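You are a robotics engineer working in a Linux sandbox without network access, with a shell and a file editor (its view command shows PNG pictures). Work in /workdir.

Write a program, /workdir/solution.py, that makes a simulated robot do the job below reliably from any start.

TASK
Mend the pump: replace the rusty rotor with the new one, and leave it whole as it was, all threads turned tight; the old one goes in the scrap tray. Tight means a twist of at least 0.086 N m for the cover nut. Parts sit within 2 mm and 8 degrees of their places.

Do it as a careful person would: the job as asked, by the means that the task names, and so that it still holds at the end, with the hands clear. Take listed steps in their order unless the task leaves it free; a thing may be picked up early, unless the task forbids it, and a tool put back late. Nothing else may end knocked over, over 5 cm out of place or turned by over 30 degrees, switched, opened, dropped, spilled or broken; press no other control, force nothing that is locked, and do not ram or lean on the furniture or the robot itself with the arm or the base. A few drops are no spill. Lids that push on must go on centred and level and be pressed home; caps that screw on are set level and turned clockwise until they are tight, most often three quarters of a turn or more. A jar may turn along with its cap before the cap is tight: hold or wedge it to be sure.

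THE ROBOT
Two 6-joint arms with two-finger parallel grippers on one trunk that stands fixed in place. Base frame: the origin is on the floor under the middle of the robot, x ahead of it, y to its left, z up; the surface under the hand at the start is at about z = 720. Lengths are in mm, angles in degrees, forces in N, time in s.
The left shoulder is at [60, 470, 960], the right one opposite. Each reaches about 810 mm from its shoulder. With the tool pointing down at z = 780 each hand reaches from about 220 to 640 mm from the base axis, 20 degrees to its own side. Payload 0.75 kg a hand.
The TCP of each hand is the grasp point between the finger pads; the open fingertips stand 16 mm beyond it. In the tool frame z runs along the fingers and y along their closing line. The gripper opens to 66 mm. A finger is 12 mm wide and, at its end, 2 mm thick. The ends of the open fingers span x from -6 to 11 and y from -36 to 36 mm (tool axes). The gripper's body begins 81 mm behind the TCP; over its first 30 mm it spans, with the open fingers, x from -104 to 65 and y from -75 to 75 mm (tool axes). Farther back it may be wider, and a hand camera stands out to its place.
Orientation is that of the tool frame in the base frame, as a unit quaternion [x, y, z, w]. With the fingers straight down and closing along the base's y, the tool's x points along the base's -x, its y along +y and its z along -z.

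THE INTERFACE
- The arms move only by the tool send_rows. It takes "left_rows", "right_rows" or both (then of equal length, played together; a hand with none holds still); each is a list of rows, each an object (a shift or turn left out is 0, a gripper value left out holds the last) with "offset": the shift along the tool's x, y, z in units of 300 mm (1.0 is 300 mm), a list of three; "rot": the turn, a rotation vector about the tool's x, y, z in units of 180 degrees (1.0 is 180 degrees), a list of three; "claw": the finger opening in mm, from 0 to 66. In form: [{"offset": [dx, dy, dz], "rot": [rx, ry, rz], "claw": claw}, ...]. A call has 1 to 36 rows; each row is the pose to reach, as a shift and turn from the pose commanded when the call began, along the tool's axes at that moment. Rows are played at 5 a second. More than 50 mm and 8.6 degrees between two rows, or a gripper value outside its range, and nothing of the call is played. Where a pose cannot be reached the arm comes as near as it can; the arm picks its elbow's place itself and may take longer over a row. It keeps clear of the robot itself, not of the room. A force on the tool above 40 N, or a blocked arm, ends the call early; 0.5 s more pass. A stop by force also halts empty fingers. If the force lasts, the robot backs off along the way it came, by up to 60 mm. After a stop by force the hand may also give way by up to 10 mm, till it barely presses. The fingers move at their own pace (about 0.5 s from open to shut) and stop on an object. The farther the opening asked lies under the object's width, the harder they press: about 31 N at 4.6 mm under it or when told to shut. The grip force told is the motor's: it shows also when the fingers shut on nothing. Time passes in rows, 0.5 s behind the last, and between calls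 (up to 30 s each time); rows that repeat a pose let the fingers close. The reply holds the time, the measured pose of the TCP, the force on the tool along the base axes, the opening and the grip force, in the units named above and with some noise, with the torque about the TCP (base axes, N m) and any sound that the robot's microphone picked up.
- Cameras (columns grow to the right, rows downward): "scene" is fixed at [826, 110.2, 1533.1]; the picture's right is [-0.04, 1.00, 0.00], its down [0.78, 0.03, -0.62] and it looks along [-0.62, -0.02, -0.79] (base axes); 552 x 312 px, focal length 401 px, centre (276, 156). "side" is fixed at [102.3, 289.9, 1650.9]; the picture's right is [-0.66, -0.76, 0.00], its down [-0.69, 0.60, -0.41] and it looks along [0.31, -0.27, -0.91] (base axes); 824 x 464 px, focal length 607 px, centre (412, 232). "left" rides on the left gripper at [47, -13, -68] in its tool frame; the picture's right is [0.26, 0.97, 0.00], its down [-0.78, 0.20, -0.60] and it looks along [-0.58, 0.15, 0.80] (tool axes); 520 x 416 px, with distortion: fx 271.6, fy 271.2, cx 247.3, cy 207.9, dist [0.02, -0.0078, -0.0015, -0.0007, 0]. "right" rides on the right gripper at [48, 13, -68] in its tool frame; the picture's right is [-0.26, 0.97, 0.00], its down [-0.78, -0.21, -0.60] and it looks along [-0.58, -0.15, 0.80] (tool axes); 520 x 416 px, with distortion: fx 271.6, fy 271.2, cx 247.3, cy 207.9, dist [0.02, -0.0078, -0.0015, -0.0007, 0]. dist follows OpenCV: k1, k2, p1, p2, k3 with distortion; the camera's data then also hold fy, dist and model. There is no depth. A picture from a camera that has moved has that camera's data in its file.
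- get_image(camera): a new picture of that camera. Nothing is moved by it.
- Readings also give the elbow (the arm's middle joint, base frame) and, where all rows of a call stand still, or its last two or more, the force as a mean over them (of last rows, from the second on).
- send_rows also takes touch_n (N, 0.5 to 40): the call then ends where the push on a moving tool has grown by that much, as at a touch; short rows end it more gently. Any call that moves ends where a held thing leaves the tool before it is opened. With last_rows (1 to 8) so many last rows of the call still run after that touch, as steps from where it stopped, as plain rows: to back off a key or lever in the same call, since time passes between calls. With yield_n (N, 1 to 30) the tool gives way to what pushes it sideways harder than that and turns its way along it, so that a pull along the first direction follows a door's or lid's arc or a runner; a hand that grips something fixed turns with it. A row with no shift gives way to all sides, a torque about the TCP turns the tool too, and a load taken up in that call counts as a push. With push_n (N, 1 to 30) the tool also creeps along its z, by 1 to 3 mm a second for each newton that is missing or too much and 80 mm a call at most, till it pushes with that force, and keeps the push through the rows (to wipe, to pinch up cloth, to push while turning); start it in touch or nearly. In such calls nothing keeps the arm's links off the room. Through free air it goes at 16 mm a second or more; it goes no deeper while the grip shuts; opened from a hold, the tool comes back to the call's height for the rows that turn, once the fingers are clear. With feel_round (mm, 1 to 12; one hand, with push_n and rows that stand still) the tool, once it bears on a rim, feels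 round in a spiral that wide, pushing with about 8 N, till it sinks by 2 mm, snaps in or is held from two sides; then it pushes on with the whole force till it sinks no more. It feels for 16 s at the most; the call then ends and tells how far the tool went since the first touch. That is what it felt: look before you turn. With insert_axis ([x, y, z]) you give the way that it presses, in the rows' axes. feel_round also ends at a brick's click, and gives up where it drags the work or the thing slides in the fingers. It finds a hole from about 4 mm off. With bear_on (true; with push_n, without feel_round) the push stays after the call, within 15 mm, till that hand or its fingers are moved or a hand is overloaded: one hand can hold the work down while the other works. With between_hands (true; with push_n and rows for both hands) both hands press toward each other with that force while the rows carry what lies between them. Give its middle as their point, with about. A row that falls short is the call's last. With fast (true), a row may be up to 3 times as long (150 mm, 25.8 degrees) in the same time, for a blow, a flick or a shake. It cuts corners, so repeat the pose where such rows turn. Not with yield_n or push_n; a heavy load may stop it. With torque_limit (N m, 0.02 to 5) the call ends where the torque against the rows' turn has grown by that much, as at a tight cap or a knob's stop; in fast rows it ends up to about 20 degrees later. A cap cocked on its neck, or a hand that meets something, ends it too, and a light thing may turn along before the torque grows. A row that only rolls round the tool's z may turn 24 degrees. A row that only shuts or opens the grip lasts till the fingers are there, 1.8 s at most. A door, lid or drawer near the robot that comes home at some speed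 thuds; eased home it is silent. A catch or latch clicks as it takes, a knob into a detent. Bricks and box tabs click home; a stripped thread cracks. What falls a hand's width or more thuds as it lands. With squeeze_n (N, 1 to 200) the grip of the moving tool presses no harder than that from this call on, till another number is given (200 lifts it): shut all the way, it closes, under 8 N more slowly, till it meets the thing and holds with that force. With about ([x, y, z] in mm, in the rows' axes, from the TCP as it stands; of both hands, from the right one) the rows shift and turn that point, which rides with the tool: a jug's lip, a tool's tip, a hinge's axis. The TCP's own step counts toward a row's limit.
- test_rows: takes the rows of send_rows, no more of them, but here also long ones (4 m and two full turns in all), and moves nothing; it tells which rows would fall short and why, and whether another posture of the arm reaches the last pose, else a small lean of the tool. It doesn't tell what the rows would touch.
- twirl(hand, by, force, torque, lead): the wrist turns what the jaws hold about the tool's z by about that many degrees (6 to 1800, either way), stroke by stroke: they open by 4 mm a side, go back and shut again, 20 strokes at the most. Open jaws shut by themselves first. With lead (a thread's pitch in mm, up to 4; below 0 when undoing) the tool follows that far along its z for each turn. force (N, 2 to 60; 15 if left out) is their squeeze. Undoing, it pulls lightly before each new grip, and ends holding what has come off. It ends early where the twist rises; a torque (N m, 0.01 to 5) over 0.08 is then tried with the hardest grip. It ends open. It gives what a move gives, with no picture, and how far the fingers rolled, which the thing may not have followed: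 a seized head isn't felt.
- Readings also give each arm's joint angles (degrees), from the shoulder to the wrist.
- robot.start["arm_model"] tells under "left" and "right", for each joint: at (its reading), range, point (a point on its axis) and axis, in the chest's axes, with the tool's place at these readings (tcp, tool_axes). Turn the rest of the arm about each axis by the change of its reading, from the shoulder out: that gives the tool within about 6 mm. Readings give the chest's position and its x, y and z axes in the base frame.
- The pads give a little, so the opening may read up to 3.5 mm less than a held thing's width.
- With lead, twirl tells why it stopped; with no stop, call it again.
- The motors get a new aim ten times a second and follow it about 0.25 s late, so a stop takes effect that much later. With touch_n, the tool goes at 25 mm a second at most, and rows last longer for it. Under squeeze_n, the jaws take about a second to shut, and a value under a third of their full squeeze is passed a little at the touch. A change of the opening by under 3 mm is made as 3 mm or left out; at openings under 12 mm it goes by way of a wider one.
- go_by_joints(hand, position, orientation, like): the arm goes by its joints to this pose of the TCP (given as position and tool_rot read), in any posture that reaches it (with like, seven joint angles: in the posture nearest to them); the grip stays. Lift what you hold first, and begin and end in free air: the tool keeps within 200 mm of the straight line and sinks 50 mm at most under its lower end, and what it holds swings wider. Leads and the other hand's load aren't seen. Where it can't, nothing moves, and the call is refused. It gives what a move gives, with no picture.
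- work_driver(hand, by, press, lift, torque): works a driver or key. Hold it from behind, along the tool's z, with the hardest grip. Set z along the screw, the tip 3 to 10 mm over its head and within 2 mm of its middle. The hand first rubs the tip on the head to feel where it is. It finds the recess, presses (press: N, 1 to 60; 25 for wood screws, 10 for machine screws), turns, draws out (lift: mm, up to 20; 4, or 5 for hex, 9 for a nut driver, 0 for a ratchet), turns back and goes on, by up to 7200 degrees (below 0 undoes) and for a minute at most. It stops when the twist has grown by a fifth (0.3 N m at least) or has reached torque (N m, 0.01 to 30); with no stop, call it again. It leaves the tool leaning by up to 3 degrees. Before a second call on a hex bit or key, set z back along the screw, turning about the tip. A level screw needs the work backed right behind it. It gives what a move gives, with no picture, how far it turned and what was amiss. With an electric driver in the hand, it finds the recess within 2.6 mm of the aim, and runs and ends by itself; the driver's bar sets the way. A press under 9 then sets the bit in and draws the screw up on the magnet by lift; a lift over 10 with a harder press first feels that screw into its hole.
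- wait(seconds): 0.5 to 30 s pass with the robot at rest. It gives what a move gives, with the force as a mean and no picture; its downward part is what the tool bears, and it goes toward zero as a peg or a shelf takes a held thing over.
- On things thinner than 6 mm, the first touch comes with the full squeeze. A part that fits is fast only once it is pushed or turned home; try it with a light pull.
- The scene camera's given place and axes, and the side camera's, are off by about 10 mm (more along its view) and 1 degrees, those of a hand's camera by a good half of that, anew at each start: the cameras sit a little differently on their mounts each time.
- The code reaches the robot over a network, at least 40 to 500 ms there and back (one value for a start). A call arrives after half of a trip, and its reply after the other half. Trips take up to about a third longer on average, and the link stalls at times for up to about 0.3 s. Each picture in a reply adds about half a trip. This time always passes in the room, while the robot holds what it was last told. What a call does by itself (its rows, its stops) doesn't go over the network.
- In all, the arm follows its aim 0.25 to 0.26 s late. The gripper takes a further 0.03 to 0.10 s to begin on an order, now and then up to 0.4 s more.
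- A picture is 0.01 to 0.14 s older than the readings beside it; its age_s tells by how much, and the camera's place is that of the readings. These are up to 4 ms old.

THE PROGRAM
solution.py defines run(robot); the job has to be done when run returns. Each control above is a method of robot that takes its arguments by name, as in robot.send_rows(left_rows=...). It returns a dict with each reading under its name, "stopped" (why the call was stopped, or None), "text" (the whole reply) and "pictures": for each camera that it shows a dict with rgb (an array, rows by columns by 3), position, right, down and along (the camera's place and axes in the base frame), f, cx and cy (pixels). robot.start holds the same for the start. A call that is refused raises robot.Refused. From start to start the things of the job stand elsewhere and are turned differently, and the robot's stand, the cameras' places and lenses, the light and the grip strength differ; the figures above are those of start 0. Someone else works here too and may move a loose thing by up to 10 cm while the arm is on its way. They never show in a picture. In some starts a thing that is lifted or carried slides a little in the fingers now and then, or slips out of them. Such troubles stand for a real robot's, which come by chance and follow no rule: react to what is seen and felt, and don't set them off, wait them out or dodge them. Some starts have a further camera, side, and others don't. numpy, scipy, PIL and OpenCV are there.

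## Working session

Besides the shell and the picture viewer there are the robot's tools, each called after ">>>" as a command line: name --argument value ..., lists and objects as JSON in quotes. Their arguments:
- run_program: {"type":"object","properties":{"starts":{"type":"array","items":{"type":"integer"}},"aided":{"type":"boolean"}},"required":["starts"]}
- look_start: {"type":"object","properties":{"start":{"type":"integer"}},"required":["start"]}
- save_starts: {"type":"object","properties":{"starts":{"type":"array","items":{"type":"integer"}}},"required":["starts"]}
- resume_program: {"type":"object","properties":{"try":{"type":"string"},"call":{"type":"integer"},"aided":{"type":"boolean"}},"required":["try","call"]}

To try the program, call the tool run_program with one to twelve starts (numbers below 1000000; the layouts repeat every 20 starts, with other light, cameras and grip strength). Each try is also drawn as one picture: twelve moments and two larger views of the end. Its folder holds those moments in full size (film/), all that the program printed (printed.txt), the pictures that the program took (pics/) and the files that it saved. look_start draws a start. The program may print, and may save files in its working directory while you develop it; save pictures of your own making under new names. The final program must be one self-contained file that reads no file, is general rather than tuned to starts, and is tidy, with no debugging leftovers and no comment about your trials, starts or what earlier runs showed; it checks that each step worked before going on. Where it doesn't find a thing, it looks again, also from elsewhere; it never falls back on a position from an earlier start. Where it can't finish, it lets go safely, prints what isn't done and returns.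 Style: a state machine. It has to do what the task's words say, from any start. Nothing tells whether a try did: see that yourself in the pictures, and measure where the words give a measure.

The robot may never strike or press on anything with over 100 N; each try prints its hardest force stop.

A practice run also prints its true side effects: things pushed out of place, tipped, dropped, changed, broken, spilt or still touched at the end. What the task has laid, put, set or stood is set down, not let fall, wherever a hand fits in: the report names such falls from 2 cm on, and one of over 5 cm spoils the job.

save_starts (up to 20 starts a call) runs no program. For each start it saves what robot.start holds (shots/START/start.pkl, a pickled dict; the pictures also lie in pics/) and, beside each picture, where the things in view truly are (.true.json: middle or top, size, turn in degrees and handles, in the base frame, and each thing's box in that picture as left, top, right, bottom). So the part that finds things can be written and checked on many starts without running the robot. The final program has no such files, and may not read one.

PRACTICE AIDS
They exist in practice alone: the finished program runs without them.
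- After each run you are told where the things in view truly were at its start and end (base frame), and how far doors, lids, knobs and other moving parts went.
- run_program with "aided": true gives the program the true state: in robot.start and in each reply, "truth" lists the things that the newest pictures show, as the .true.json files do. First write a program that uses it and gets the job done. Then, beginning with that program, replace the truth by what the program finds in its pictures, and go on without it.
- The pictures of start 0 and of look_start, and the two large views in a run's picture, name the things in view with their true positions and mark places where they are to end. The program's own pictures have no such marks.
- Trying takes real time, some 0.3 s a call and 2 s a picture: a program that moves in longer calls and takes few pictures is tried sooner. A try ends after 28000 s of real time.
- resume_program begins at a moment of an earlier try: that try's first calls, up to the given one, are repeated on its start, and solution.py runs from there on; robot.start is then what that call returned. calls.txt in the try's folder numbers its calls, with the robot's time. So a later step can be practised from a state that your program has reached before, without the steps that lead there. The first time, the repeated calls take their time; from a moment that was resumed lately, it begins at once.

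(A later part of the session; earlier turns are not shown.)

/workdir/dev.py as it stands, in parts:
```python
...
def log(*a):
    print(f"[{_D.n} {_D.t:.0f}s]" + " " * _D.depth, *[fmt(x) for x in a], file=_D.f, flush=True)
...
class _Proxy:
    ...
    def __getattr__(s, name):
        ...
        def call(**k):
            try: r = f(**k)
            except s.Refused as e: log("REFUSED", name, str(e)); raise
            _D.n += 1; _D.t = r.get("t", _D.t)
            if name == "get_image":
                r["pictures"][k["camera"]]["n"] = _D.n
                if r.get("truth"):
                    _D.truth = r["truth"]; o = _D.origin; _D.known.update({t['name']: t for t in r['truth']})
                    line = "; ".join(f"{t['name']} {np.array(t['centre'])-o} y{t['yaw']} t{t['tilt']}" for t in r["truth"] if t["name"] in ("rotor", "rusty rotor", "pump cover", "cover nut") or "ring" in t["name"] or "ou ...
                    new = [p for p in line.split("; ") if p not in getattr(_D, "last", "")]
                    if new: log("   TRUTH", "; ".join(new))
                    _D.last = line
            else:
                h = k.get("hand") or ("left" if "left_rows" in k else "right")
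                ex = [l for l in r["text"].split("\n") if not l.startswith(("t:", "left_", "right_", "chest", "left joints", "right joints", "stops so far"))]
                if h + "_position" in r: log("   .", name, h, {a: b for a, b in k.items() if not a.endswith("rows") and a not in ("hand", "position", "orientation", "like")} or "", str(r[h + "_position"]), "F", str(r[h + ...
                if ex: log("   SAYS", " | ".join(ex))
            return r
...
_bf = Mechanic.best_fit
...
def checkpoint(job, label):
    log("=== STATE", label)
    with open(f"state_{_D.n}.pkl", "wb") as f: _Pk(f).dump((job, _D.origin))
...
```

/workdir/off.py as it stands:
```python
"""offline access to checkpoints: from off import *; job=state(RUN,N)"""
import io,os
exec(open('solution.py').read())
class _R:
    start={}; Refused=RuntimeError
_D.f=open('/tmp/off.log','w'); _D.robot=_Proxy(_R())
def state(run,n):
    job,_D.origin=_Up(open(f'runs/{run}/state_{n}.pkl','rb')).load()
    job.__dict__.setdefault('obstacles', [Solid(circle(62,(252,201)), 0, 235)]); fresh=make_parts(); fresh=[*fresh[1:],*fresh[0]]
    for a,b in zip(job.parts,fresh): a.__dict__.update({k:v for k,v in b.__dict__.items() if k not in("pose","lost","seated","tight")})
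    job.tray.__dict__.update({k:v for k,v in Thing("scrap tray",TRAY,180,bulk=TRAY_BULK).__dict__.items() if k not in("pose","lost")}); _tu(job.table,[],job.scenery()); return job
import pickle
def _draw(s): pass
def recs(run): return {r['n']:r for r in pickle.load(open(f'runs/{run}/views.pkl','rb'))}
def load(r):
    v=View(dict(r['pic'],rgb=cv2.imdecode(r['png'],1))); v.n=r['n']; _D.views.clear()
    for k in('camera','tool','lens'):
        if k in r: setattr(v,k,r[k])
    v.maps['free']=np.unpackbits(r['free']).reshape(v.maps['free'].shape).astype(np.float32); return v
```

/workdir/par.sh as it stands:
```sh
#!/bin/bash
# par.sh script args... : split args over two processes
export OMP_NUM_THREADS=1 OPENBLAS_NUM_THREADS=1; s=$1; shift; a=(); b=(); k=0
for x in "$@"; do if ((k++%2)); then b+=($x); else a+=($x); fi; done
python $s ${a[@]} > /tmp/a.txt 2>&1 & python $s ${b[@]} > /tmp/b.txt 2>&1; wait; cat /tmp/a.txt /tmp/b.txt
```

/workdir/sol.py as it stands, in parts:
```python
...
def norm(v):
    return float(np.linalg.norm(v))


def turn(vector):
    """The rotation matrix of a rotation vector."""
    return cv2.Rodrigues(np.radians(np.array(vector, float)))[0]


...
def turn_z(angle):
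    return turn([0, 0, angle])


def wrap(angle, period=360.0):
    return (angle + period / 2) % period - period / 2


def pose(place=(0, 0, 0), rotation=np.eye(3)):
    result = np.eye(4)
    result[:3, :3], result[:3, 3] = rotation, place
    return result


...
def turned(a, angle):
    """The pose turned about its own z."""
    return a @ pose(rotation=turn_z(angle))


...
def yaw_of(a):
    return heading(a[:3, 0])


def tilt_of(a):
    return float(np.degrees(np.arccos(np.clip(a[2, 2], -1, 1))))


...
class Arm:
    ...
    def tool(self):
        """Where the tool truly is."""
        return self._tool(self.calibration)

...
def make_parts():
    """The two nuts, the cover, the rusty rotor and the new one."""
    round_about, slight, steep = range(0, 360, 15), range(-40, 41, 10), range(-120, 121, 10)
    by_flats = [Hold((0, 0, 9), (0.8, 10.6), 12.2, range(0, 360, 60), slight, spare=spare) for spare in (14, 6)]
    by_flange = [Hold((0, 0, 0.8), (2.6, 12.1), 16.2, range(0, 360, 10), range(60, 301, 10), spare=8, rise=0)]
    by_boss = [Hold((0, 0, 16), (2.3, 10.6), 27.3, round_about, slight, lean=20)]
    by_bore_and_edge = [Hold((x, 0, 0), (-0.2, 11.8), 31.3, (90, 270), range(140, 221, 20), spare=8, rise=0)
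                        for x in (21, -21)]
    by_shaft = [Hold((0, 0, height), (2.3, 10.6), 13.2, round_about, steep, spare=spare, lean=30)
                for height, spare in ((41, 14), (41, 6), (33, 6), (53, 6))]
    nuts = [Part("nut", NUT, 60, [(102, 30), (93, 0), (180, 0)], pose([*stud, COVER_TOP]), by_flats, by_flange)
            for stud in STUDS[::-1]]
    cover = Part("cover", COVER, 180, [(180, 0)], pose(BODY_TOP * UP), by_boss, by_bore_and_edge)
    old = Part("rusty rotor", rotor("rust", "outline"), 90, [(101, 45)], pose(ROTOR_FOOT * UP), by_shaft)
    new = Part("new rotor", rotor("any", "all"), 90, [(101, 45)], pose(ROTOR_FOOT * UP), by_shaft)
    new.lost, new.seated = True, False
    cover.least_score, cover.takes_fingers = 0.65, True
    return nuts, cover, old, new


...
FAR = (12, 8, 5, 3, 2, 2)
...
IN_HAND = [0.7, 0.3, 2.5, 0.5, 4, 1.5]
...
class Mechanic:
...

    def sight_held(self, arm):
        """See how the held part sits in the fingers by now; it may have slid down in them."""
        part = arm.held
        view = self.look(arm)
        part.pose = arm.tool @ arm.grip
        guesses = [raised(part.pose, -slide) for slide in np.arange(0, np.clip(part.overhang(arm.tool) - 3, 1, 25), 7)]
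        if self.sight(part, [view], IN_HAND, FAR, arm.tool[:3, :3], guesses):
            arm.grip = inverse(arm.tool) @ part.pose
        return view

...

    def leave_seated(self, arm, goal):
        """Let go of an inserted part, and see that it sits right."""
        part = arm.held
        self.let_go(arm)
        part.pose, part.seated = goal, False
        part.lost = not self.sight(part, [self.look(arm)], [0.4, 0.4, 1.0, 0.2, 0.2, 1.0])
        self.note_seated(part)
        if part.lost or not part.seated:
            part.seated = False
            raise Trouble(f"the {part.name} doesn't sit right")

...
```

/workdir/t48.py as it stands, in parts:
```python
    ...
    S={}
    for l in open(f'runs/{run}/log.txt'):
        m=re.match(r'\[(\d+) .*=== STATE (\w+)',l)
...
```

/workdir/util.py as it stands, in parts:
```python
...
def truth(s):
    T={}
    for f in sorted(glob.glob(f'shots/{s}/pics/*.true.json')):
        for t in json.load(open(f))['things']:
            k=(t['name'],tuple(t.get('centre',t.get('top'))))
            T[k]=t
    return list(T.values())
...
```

```bash
cd /workdir; cat > t53.py <<'E'
import sys,glob,re
exec(open('off.py').read())
P=re.compile(r'\[(\d+) \d+s\] +posefit \[view\d+\] (\d+) ([\d.]+) <(\S+) (\S+) (\S+) yaw (\S+) lean (\S+) (\S+)> (cover|new rotor|rusty rotor)')
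def mk(m):
    x,y,z,yaw,a,b=map(float,m.groups()[3:9]); return pose([x,y,z],turn([-b,a,0])@turn_z(yaw))
TN={'cover':'pump cover','new rotor':'rotor','rusty rotor':'rusty rotor'}
for run in sys.argv[1:]:
    L=open(f'runs/{run}/log.txt').read().split('\n'); R=recs(run); truth={}; last=None; st=0; job=None
    for l in L:
        if '=== STATE' in l: st=int(l[1:].split()[0]); job=None
        if 'TRUTH' in l:
            for p in l.split('TRUTH ')[1].split('; '):
                m=re.match(r'(.*) \[(.*)\] y(\S+) t(\S+)',p); truth[m[1]]=(np.array(m[2].split(),float),float(m[3]),float(m[4]))
        m=P.match(l)
        if m: last=m
        kind='held' if ' sight_held ' in l else 'seat' if ' leave_seated ' in l else None
        if kind and last and int(last[1])==int(l[1:].split()[0]):
            job=job or state(run,st); part=next(p for p in job.parts if p.name==last[10]); v=load(R[int(last[1])]); g=mk(last); t=truth[TN[part.name]]
            if tilt_of(g)>20: continue
            part.seated=False; part.pose=g
            err=lambda f: round(wrap(yaw_of(f.pose)-t[1]-90,part.period))
            if kind=='held':
                fs=[_bf(job,part,[v],[turned(g,y)],IN_HAND,FAR,v.tool[:3,:3]) for y in (0,-8,8,-16,16,-25,25)]
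                b=max(fs,key=lambda f:f.score)
                print('H',run,last[1],part.name.replace(' ','_'),f'{fs[0].score:.2f} {err(fs[0])} {b.score:.2f} {err(b)}',flush=True)
            else:
                g=turned(part.seat,round(yaw_of(g)/90)*90)
                f=_bf(job,part,[v],[g],[0.5,0.5,1,1.5,1.5,4],FAR[1:])
                print('S',run,last[1],part.name.replace(' ','_'),f'{f.score:.2f} xy {norm(f.pose[:2,3]):.1f} dz {f.pose[2,3]-g[2,3]:.1f} tilt {tilt_of(f.pose):.1f} yaw {wrap(yaw_of(f.pose),90):.1f} truth tilt {t[2]} yaw {wrap(t[1],90)}',flush=True)
E
time ./par.sh t53.py $(ls runs | grep -E '^03[01]') > /tmp/t53.txt; grep -c ^H /tmp/t53.txt; awk '$1=="H" && ($6>4||$6<-4||$8>4||$8<-4)' /tmp/t53.txt; grep ^S /tmp/t53.txt | sort -k4,4 -k11,11n | cut -c7-; grep -v '^[HS]' /tmp/t53.txt | head
```

```text
415
H 031_start112 446 new_rotor 0.28 16 0.58 0
H 031_start112 448 new_rotor 0.45 16 0.59 8
H 031_start112 453 new_rotor 0.49 15 0.55 -1
H 031_start116 404 new_rotor 0.42 31 0.44 6
H 031_start116 406 new_rotor 0.40 31 0.44 15
H 031_start116 412 new_rotor 0.46 31 0.47 6
H 031_start120 549 cover 0.47 6 0.90 0
H 031_start120 553 cover 0.49 7 0.89 0
H 031_start120 557 cover 0.48 8 0.87 0
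H 031_start117 413 cover 0.45 -10 0.92 0
H 031_start117 415 cover 0.45 -10 0.92 0
H 031_start117 426 cover 0.42 -13 0.95 0
H 031_start117 432 cover 0.38 -14 0.84 0
H 031_start117 442 cover 0.36 -17 0.87 0
H 031_start117 446 cover 0.40 -15 0.86 0
H 031_start117 450 cover 0.43 -15 0.90 0
H 031_start117 454 cover 0.37 -16 0.37 -16
H 031_start117 473 cover 0.29 -18 0.82 0
H 031_start117 475 cover 0.29 -15 0.85 0
H 031_start117 479 cover 0.28 -14 0.85 0
start105 475 cover 0.89 xy 0.4 dz -2.3 tilt 0.1 yaw -0.3 truth tilt 0.0 yaw 0.0
start101 448 cover 0.89 xy 0.2 dz -0.8 tilt 0.2 yaw 0.2 truth tilt 0.0 yaw 0.0
start123 440 cover 0.85 xy 0.7 dz -0.5 tilt 0.2 yaw -0.0 truth tilt 0.0 yaw 0.0
start103 461 cover 0.90 xy 0.4 dz -0.6 tilt 0.3 yaw 0.0 truth tilt 0.0 yaw 0.0
start106 420 cover 0.93 xy 0.2 dz -0.4 tilt 0.3 yaw 0.0 truth tilt 0.0 yaw 0.0
start109 441 cover 0.87 xy 0.6 dz -0.7 tilt 0.3 yaw 0.0 truth tilt 0.0 yaw 0.0
start112 565 cover 0.91 xy 0.5 dz -0.1 tilt 0.3 yaw 0.1 truth tilt 0.0 yaw 0.0
start115 459 cover 0.91 xy 0.5 dz -1.6 tilt 0.3 yaw 0.2 truth tilt 0.0 yaw 0.0
start121 433 cover 0.92 xy 0.4 dz -0.3 tilt 0.3 yaw 0.0 truth tilt 0.0 yaw 0.0
start102 430 cover 0.95 xy 0.1 dz -0.5 tilt 0.4 yaw -0.0 truth tilt 0.0 yaw 0.0
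start104 452 cover 0.88 xy 0.5 dz -0.5 tilt 0.4 yaw 0.6 truth tilt 0.0 yaw 0.0
start108 440 cover 0.96 xy 0.1 dz -0.4 tilt 0.4 yaw -0.3 truth tilt 0.0 yaw 0.0
start110 444 cover 0.91 xy 0.5 dz -0.3 tilt 0.4 yaw 0.1 truth tilt 0.0 yaw 0.0
start116 524 cover 0.90 xy 1.0 dz -0.7 tilt 0.4 yaw 0.1 truth tilt 0.0 yaw 0.0
start119 446 cover 0.96 xy 0.0 dz -0.4 tilt 0.4 yaw -0.0 truth tilt 0.0 yaw 0.0
start122 456 cover 0.93 xy 0.2 dz -0.0 tilt 0.4 yaw 0.2 truth tilt 0.0 yaw 0.0
start113 436 cover 0.93 xy 0.4 dz -0.3 tilt 0.5 yaw -0.0 truth tilt 0.0 yaw 0.0
start117 535 cover 0.96 xy 0.2 dz -0.3 tilt 0.5 yaw 0.1 truth tilt 0.0 yaw 0.0
start120 905 cover 0.94 xy 0.7 dz -0.3 tilt 0.5 yaw -0.1 truth tilt 0.0 yaw 0.0
start100 448 cover 0.96 xy 0.4 dz -0.1 tilt 0.6 yaw -0.1 truth tilt 0.0 yaw 0.0
start118 464 cover 0.93 xy 0.2 dz -0.3 tilt 0.6 yaw 0.2 truth tilt 0.0 yaw 0.0
start107 441 cover 0.94 xy 0.2 dz -0.0 tilt 0.7 yaw 0.4 truth tilt 0.0 yaw 0.0
start111 440 cover 0.93 xy 0.4 dz -0.3 tilt 0.9 yaw 0.1 truth tilt 0.0 yaw 0.0
start107 389 new_rotor 0.73 xy 0.2 dz -0.5 tilt 0.2 yaw 1.3 truth tilt 0.0 yaw 0.0
start118 412 new_rotor 0.70 xy 0.5 dz -0.1 tilt 0.4 yaw 1.6 truth tilt 0.0 yaw 1.0
start121 384 new_rotor 0.79 xy 0.3 dz -0.2 tilt 0.5 yaw 0.4 truth tilt 0.0 yaw 0.0
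start109 387 new_rotor 0.80 xy 0.4 dz 0.3 tilt 0.6 yaw 0.6 truth tilt 0.0 yaw 0.0
start112 515 new_rotor 0.74 xy 0.4 dz -0.1 tilt 0.6 yaw 2.0 truth tilt 0.0 yaw 1.0
start113 379 new_rotor 0.66 xy 0.2 dz 0.1 tilt 0.6 yaw 1.4 truth tilt 0.0 yaw 1.0
start122 407 new_rotor 0.59 xy 0.1 dz -0.1 tilt 0.6 yaw -2.0 truth tilt 0.0 yaw -2.0
start101 396 new_rotor 0.73 xy 0.1 dz 0.1 tilt 0.7 yaw -1.5 truth tilt 0.0 yaw -1.0
start105 426 new_rotor 0.82 xy 0.2 dz -0.1 tilt 0.7 yaw 0.3 truth tilt 0.0 yaw 0.0
start106 371 new_rotor 0.74 xy 0.3 dz -0.3 tilt 0.7 yaw -0.1 truth tilt 0.0 yaw 1.0
start110 383 new_rotor 0.64 xy 0.1 dz 0.5 tilt 0.7 yaw 1.1 truth tilt 0.0 yaw 1.0
start102 378 new_rotor 0.80 xy 0.2 dz -0.1 tilt 0.8 yaw 0.1 truth tilt 0.0 yaw 0.0
start103 400 new_rotor 0.85 xy 0.3 dz -0.1 tilt 0.8 yaw 0.4 truth tilt 0.0 yaw 1.0
start119 393 new_rotor 0.89 xy 0.1 dz -0.1 tilt 0.8 yaw 0.6 truth tilt 0.0 yaw 1.0
start123 390 new_rotor 0.73 xy 0.1 dz -0.1 tilt 0.8 yaw 1.5 truth tilt 0.0 yaw 2.0
start104 400 new_rotor 0.74 xy 0.3 dz -0.4 tilt 0.9 yaw 1.9 truth tilt 0.0 yaw 2.0
start108 392 new_rotor 0.71 xy 0.2 dz -0.0 tilt 0.9 yaw 4.3 truth tilt 0.0 yaw 4.0
start115 415 new_rotor 0.71 xy 0.2 dz -0.2 tilt 0.9 yaw -1.7 truth tilt 0.0 yaw -2.0
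start116 475 new_rotor 0.79 xy 0.1 dz -0.4 tilt 0.9 yaw -0.8 truth tilt 0.0 yaw -1.0
start117 386 new_rotor 0.71 xy 0.2 dz 0.2 tilt 0.9 yaw -2.0 truth tilt 0.0 yaw -2.0
start120 372 new_rotor 0.23 xy 0.1 dz 0.1 tilt 0.9 yaw 2.7 truth tilt 4.0 yaw 11.0
start100 395 new_rotor 0.82 xy 0.2 dz -0.5 tilt 1.0 yaw -1.1 truth tilt 0.0 yaw -1.0
start111 395 new_rotor 0.81 xy 0.3 dz -0.3 tilt 1.3 yaw 0.5 truth tilt 0.0 yaw 0.0
real	1m22.441s
user	2m36.402s
sys	0m2.425s
```

```bash
cd /workdir && ls && wc -l src/*.py && cat src/a_geom.py src/c_arm.py
```

```text
aid.py
bak
build.py
data.py
dev.py
ed.py
ev.sh
exp1.py
exp2.py
exp3.py
exp4.py
exp5.py
exp6.py
exp7.py
inject.py
kin.py
lg.sh
lint.py
mont.py
off.py
par.sh
pics
runs
sc.py
shots
show.py
sol.py
solution.py
src
start0
t1.py
t2.py
t20.py
t21.py
t22.py
t23.py
t24.py
t25.py
t26.py
t27.py
t28.py
t29.py
t3.py
t30.py
t31.py
t32.py
t33.py
t34.py
t35.py
t36.py
t37.py
t38.py
t39.py
t4.py
t40.py
t41.py
t42.py
t43.py
t44.py
t45.py
t46.py
t47.py
t48.py
t49.py
t5.py
t50.py
t51.py
t52.py
t53.py
t6.py
t7.py
t8.py
tt.py
util.py
v
vis.py
  120 src/a_geom.py
  421 src/b_vision.py
  313 src/c_arm.py
  256 src/d_plan.py
  668 src/e_job.py
 1778 total
"""Replace the rusty rotor of the oil pump with the new one.

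Lengths are in mm and angles in degrees. Unless said otherwise, places are given in the bench
frame: its origin is on the table under the pump's shaft, y runs through the two studs, z is up.
A pose is a 4 x 4 matrix.
"""
import copy
import functools
from collections import Counter
from contextlib import suppress

import cv2
import numpy as np
from scipy.spatial.transform import Rotation

# ---------------------------------------------------------------- geometry

UP = np.array([0.0, 0.0, 1.0])
DOWN = np.diag([-1.0, 1.0, -1.0])


class Trouble(Exception):
    """A step didn't work."""


def unit(v):
    return v / np.maximum(np.linalg.norm(v, axis=-1, keepdims=True), 1e-9)


def norm(v):
    return float(np.linalg.norm(v))


def turn(vector):
    """The rotation matrix of a rotation vector."""
    return cv2.Rodrigues(np.radians(np.array(vector, float)))[0]


def turn_vector(matrix):
    return Rotation.from_matrix(matrix).as_rotvec(degrees=True)


def turn_y(angle):
    return turn([0, angle, 0])


def turn_z(angle):
    return turn([0, 0, angle])


def wrap(angle, period=360.0):
    return (angle + period / 2) % period - period / 2


def pose(place=(0, 0, 0), rotation=np.eye(3)):
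    result = np.eye(4)
    result[:3, :3], result[:3, 3] = rotation, place
    return result


def inverse(a):
    return pose(-a[:3, :3].T @ a[:3, 3], a[:3, :3].T)


def apply(a, points):
    return np.asarray(points, float) @ a[:3, :3].T + a[:3, 3]


def apply_each(poses, points):
    return points @ poses[:, :3, :3].transpose(0, 2, 1) + poses[:, None, :3, 3]


def nudged(a, change):
    """The pose shifted by change[:3] and turned about its own origin by change[3:]."""
    return pose(a[:3, 3] + change[:3], turn(change[3:6]) @ a[:3, :3])


def difference(a, b):
    """The change that nudges b into a."""
    return np.r_[a[:3, 3] - b[:3, 3], turn_vector(a[:3, :3] @ b[:3, :3].T)]


def raised(a, height):
    return pose([0, 0, height]) @ a


def turned(a, angle):
    """The pose turned about its own z."""
    return a @ pose(rotation=turn_z(angle))


def heading(v):
    return float(np.degrees(np.arctan2(v[1], v[0])))


def yaw_of(a):
    return heading(a[:3, 0])


def tilt_of(a):
    return float(np.degrees(np.arccos(np.clip(a[2, 2], -1, 1))))


def circle(radius, centre=(0, 0), corners=32):
    angles = np.arange(corners) * 2 * np.pi / corners
    return np.c_[np.cos(angles), np.sin(angles)] * radius + centre


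def rectangle(half_x, half_y, centre=(0, 0)):
    return np.array([(-1, -1), (1, -1), (1, 1), (-1, 1)]) * [float(half_x), half_y] + centre


def hull(points):
    return points[cv2.convexHull(points.astype(np.float32), returnPoints=False)[:, 0]]


def grid(xs, ys, zs):
    return np.stack(np.meshgrid(xs, ys, zs, indexing="ij"), -1).reshape(-1, 3).astype(float)


# ---------------------------------------------------------------- an arm with its hand camera

UPPER_ARM = np.array([59.55, 0.0, 300.0])
FOREARM = 300.0
HAND = 199.7
JOINT_LOW = np.array([-170, -100, 22, -170, -100, -172])
JOINT_HIGH = np.array([170, 69, 175, 170, 124, 172])
BEARING = np.array([0, 1, 0.5, 0, 0, 0])


class Arm:
    """Moves one hand in the bench frame, though its joints are soft, sticky and misread.

    The calibration holds six joint offsets, a shift of the arm's foot, and the shift and turn of
    the camera on its mount. Every sight of the pump or the fingers refines it.
    """

    def __init__(self, robot, name):
        self.robot, self.name = robot, name
        self.sign = -1 if name == "left" else 1
        start = robot.start
        self.shoulder = np.add(start["arm_model"][name]["point"][1], np.round(start["chest position"]))
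        self._read(start)
        self.command, self.command_known = self._forward(self.joints), False
        self.mount = inverse(self.command) @ View(start["pictures"][name]).camera
        self.held, self.grip = None, None
        self.set_bench(pose())

    def set_bench(self, bench):
        """Work in this frame from now on, with a fresh calibration."""
        self.base = inverse(bench)
        self.calibration = np.zeros(15)
        self.doubt = spread([4, 0.7, 1, 3, 3, 4], [30, 30, 10], [8] * 3, [0.7] * 3)

    # Kinematics and readings

    def _forward(self, joints):
        axes = turn_z(self.sign * joints[0]) @ turn_y(joints[1])
        place = self.shoulder + axes @ UPPER_ARM
        axes = axes @ turn_y(joints[2])
        place = place + axes[:, 2] * FOREARM
        axes = axes @ turn_z(self.sign * joints[3]) @ turn_y(joints[4]) @ turn_z(self.sign * joints[5])
        return pose(place + axes[:, 2] * HAND, axes)

    def _backward(self, tool):
        """The joint angles for a pose, or for each of a stack of poses."""
        x, y, z = (tool[..., :3, 3] - HAND * tool[..., :3, 2] - self.shoulder).T
        upper, crank = norm(UPPER_ARM), np.arctan2(UPPER_ARM[0], UPPER_ARM[2])
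        bend = np.arccos(np.clip((x * x + y * y + z * z - upper ** 2 - FOREARM ** 2) / (2 * upper * FOREARM), -1, 1))
        lean = np.arctan2(np.hypot(x, y), z) - np.arctan2(FOREARM * np.sin(bend), upper + FOREARM * np.cos(bend))
        swing = np.arctan2(y, x)
        forearm = Rotation.from_euler("ZY", np.array([swing, lean + bend]).T)
        rest = (forearm.inv().as_matrix() @ tool[..., :3, :3]).T
        return np.degrees([self.sign * swing, lean - crank, bend + crank,
                           self.sign * np.arctan2(rest[2, 1], rest[2, 0]), np.arccos(np.clip(rest[2, 2], -1, 1)),
                           self.sign * np.arctan2(rest[1, 2], -rest[0, 2])]).T

    def _slopes(self, joints):
        here = self._forward(joints)
        return np.array([difference(self._forward(joints + step), here) for step in np.eye(6) * 1e-3]).T * 1e3

    def _read(self, reply):
        """Take in a reply; the tool's pose sharpens the coarsely rounded joint angles."""
        self.reply = {key: value for key, value in reply.items() if key != "pictures"}
        joints = np.delete(reply[self.name + "_joint angles"], 2)
        tool = pose(reply[self.name + "_position"], Rotation.from_quat(reply[self.name + "_tool_rot"]).as_matrix())
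        slopes = self._slopes(joints)
        error = difference(tool, self._forward(joints))
        self.joints = joints + np.linalg.solve(slopes.T @ slopes + 4 * np.eye(6), slopes.T @ error)
        self.opening = reply[self.name + "_width"]
        self.pull, self.twist = -reply[self.name + "_contact_force"][2], reply[self.name + "_torque"][2]

    def _tool(self, calibration):
        return pose(calibration[6:9]) @ self.base @ self._forward(self.joints + calibration[:6])

    def _lens(self, calibration):
        return nudged(self.mount, calibration[9:])

    @property
    def tool(self):
        """Where the tool truly is."""
        return self._tool(self.calibration)

    def joints_for(self, goal):
        return wrap(self._backward(inverse(pose(self.calibration[6:9]) @ self.base) @ goal) - self.calibration[:6])

    def reaches(self, goal, spare=0.0):
        joints = self.joints_for(goal)
        return np.all((joints > JOINT_LOW + spare) & (joints < JOINT_HIGH - spare * (np.arange(6) == 5)), axis=-1)

    def within_reach(self, goal):
        """The pose drawn toward the shoulder, and off the wrist's stop, as far as needed."""
        inward = unit((apply(self.base, self.shoulder) - goal[:3, 3]) * [1, 1, 0])
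        for _ in range(100):
            if self.joints_for(goal)[2] < JOINT_LOW[2] + 8:
                goal = pose(5 * inward) @ goal
        excess = self.joints_for(goal)[5] - np.clip(self.joints_for(goal)[5], JOINT_LOW[5] + 1, JOINT_HIGH[5] - 1)
        return turned(goal, -self.sign * excess)

    def roll_left(self, way, tool=None):
        """How far the wrist can roll on, counter-clockwise for way 1 and clockwise for -1."""
        return JOINT_HIGH[5] + way * self.sign * (self.joints if tool is None else self.joints_for(tool))[5]

    def upright(self, place, yaw=0.0):
        """The tool pointing down at a place, turned by yaw from the robot's forward direction."""
        return pose(place, turn_z(yaw + yaw_of(self.base)) @ DOWN)

    # Motion

    def _friction(self, joints):
        """How far each joint sags from its command, and half the band in which it sticks."""
        tool = self._forward(joints)
        sag = 0.00285 * norm((tool[:3, 3] - self.shoulder)[:2])
        return np.array([0, sag, 0.42, 0, 0, 0]), np.array([0.1, 0.42 + sag / 2, 0.33, 0.1, 0.1, 0.15])

    def _play(self, changes, opening=None, **options):
        """Shift and turn the command in its own axes, row by row; tells whether all rows ran."""
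        rows = [{"offset": (row[:3] / 300).tolist(), "rot": (row[3:] / 180).tolist()} for row in changes]
        if opening is not None:
            rows[0]["claw"] = float(np.clip(opening, 0, 66))
        self._read(self.robot.send_rows(**{self.name + "_rows": rows}, **options))
        self.command = self.command @ nudged(pose(), changes[-1])
        ran = not self.reply["stopped"] and "out of reach" not in self.reply["text"]
        if not ran:
            self.command = self._forward(self.joints - 0.75 * self._friction(self.joints)[0])
            self.command_known = False
        if self.held and self.opening < self.held.hold.width - 3.5:
            part = self.release()
            part.lost, part.dropped, part.seated = True, True, False
            raise Trouble(f"the {part.name} slipped out of the fingers")
        return ran

    def _send(self, path, **options):
        """Command the poses of these joint angles in turn; the first is neared in steps if it is far."""
        def change_to(joints):
            return difference(inverse(self.command) @ self._forward(joints), pose())

        first = change_to(path[0])
        steps = int(max(norm(first[:3]) / 49, norm(first[3:]) / 8.5)) + 1
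        near = steps == 1 or self._play(np.outer(np.arange(1, steps) / steps, first))
        return near and self._play([change_to(joints) for joints in path], **options)

    def _aim(self, joints, course):
        """The command under which the arm, moving on this course, has these joint angles."""
        sag, band = self._friction(joints)
        return joints - sag + band * np.clip(course / 0.15, -1, 1)

    def roll(self, angle, pace=20.0, **options):
        """Turn the wrist alone, counter-clockwise as seen from behind the hand."""
        angles = np.r_[np.linspace(0, angle, int(abs(angle) / pace) + 2)[1:], angle]
        return self._play(np.outer(angles, [0, 0, 0, 0, 0, -1]), **options)

    def anchor(self):
        """In free air, replace a command that a stop has left unknown by a known one."""
        if self.command_known:
            return
        joints = self._aim(self.joints, 0)
        command = self._forward(joints)
        with suppress(self.robot.Refused):
            self._read(self.robot.go_by_joints(
                hand=self.name, position=command[:3, 3].tolist(), like=np.insert(joints, 2, 0).tolist(),
                orientation=Rotation.from_matrix(command[:3, :3]).as_quat().tolist()))
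            self.command, self.command_known = command, not self.reply["stopped"]

    def move(self, goal, pace=20.0, opening=None):
        """Go straight to a pose, to within a few millimetres, by pace mm a row."""
        if not self.reaches(goal):
            raise Trouble(f"the {self.name} hand can't reach that far")
        twist = self.sign * (self.joints[5] - self.joints_for(goal)[5])
        going = abs(twist) < 100 or self.roll(twist - 40 * np.sign(twist))
        start = self.tool
        change = difference(goal, start)
        count = int(max(norm(change[:3]) / pace, norm(change[3:]) / 6)) + 1
        path = np.array([self.joints_for(nudged(start, change * share)) for share in np.linspace(0, 1, count + 1)])
        aims = [self._aim(joints, course * count) for joints, course in zip(path[1:], np.diff(path, axis=0))]
        for first in range(0, count, 35):
            piece = aims[first:first + 35]
            going = going and self._send(piece + piece[-1:], opening=opening)
        if not going:
            raise Trouble(f"the {self.name} hand was stopped on its way")

    def correct(self, goal, press=0.0):
        """One feedback step toward a near pose, stepping over each joint's sticking band.

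        With press, shoulder and elbow don't steer but bear down by that many degrees more.
        """
        weights = np.array([3, 3, 0 if press else 3, 1.5, 1.5, 4])
        slopes = self._slopes(self.joints) * weights[:, None] * (BEARING * press == 0)
        error = difference(self._forward(self.joints_for(goal)), self._forward(self.joints))
        step = np.linalg.solve(slopes.T @ slopes + 2 * np.eye(6), slopes.T @ (error * weights))
        sag, band = self._friction(self.joints)
        command = self._backward(self.command)
        slack = np.maximum(band - np.sign(step) * (command + sag - self.joints), 0)
        command += slack * np.clip(step / [0.04, 0.15, 0.15, 0.15, 0.1, 0.2], -1, 1) ** 3 + press * BEARING
        shares = np.r_[np.linspace(0, 1, int(abs(error[2]) / 2) + 2)[1:], 1]
        if not self._send(command + 0.85 * np.outer(shares, step)):
            raise Trouble(f"the {self.name} hand was stopped")

    def settle(self, goal, across=0.5, height=1.5, tries=10):
        """Correct until the tool rests at the goal, or on something; tells whether it is at the goal."""
        for attempt in range(tries):
            error, leeway = difference(goal, self.tool), 1 + max(attempt - 3, 0) / 6
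            if max(norm(error[:2]) / across, abs(error[2]) / height, norm(error[3:]) / 1.2) < leeway:
                return True
            if self.pressing() > 1:
                break
            self.correct(goal)
        return False

    def lift(self, height, pull, step=7.0):
        """Creep straight up, pulling with at most so many newtons; tells whether the hand got there."""
        start = self.tool
        for _ in range(int(2 * height / step) + 8):
            risen = self.tool[2, 3] - start[2, 3]
            if risen > height or self.pull > pull:
                break
            self.correct(raised(start, risen + step))
        return risen > height

    def lower(self, goal, step=3.0, across=0.7):
        """Creep straight down to the goal; tells whether something bore the hand before that."""
        stuck = 0
        for _ in range(50):
            error = difference(goal, self.tool)
            if error[2] > -0.7 or stuck >= 3:
                break
            drop = min(step if norm(error[:2]) < across else 1.5, -error[2])
            self.correct(raised(goal, -error[2] - drop), 0.25 * bool(stuck))
            sunk = goal[2, 3] - self.tool[2, 3] - error[2]
            if sunk < 1.3 and self.pull < -9:
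                stuck += 2
            else:
                stuck = stuck + 1 if sunk < 0.4 and (stuck or self.pressing() > 0) else 0
        return stuck >= 3

    def wiggle(self, radius, twist):
        """Circle once with the fingertips, twisting to and fro, under the push that the hand has."""
        command, phases = self._backward(self.command), np.arange(12) * np.pi / 6
        slopes = np.linalg.pinv(self._slopes(self.joints) * (BEARING == 0))
        changes = np.zeros((14, 6))
        changes[:12, :2], changes[:12, 5] = circle(radius, corners=12), twist * np.sin(2 * phases)
        self._send(command + changes @ slopes.T)

    def pressing(self):
        """By how many degrees the shoulder's command bears down beyond its sticking band."""
        return self._backward(self.command)[1] - self._aim(self.joints, 1)[1]

    def relax(self, push=0.0):
        """Centre each joint in its sticking band; a push of 1 or -1 just about sinks or lifts the hand."""
        self._send([self._aim(self.joints, 0) + push * self._friction(self.joints)[1] * (BEARING > 0)])

    def jaws(self, opening):
        self._play(np.zeros((3, 6)), opening)

    def release(self):
        """Count the held part as left where it is now, and give it."""
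        part, self.held = self.held, None
        part.pose = self.tool @ self.grip
        return part

    # Sight

    def _place_camera(self, view):
        view.tool, view.lens = self.tool, self._lens(self.calibration)
        view.camera = view.tool @ view.lens

    def look(self):
        view = View(self.robot.get_image(camera=self.name)["pictures"][self.name])
        self._place_camera(view)
        view.maps["free"] = view.beside(finger_bulk(self.opening), 2, view.lens)
        return view

    def sight_fingers(self):
        """Find the camera's place on the hand from the fingers at three openings."""
        shots = []
        for opening in (20, 42, 66):
            self.jaws(opening)
            view = View(self.robot.get_image(camera=self.name)["pictures"][self.name])
            shots.append((view, fingers(self.opening, colour="dark"), self._lens))
        shifts = grid(np.arange(-18, 19, 1.5), np.arange(-18, 19, 1.5), np.arange(-28, 29, 4)) @ self.mount[:3, :3].T
        contrast = 0
        for view, solids, _ in shots:
            dark = cv2.GaussianBlur((view.maps["value"] < 90).astype(np.float32), (0, 0), 2)
            for _, points, outward, _ in visible_edges(view, solids, self.mount):
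                for side in (-1, 1):
                    probes = (points + 2 * side * outward)[::4] - shifts[:, None]
                    contrast = contrast - side * view.sample(dark, view.project(probes, self.mount)).sum(1)
        guess = np.r_[self.calibration[:9], shifts[np.argmax(contrast)], 0, 0, 0]
        fit = Fit(shots, self.calibration, self.doubt, (10, 6, 3, 2), guess)
        if fit.score > 0.6:
            self.calibration, self.doubt = fit.values, fit.covariance
        return fit.score > 0.6

    def sight_pump(self, view, solids, search=0):
        """Refine the calibration on the pump, sought up to search mm from where it should be."""
        shots = [(view, solids, lambda values: self._tool(values) @ self._lens(values))]
        doubt = self.doubt + spread([0, 0.02, 0.03, 0.08, 0.08, 0.1], [0.25] * 3, [0] * 6)
        fits = [Fit(shots, self.calibration, doubt, (8, 4, 2, 2))]
        steps = np.arange(-search, search + 1, 2.5)
        shifts = grid(steps, steps, [0])
        for roll in np.arange(-search, search + 1, 30) / 5 if search else ():
            guess = self.calibration + roll * np.eye(15)[5]
            view.camera = shots[0][2](guess)
            guess[6:9] -= shifts[pump_likeness(view, shifted_poses(shifts)).argmax()]
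            fits.append(Fit(shots, self.calibration, doubt, (16, 12, 8, 8, 5, 3, 2, 2), guess))
        fit = max(fits, key=lambda fit: fit.hits * fit.score)
        found = fit.score > 0.5 and fit.hits > 50
        if found:
            self.calibration, self.doubt = fit.values, fit.covariance
        self._place_camera(view)
        return found
```

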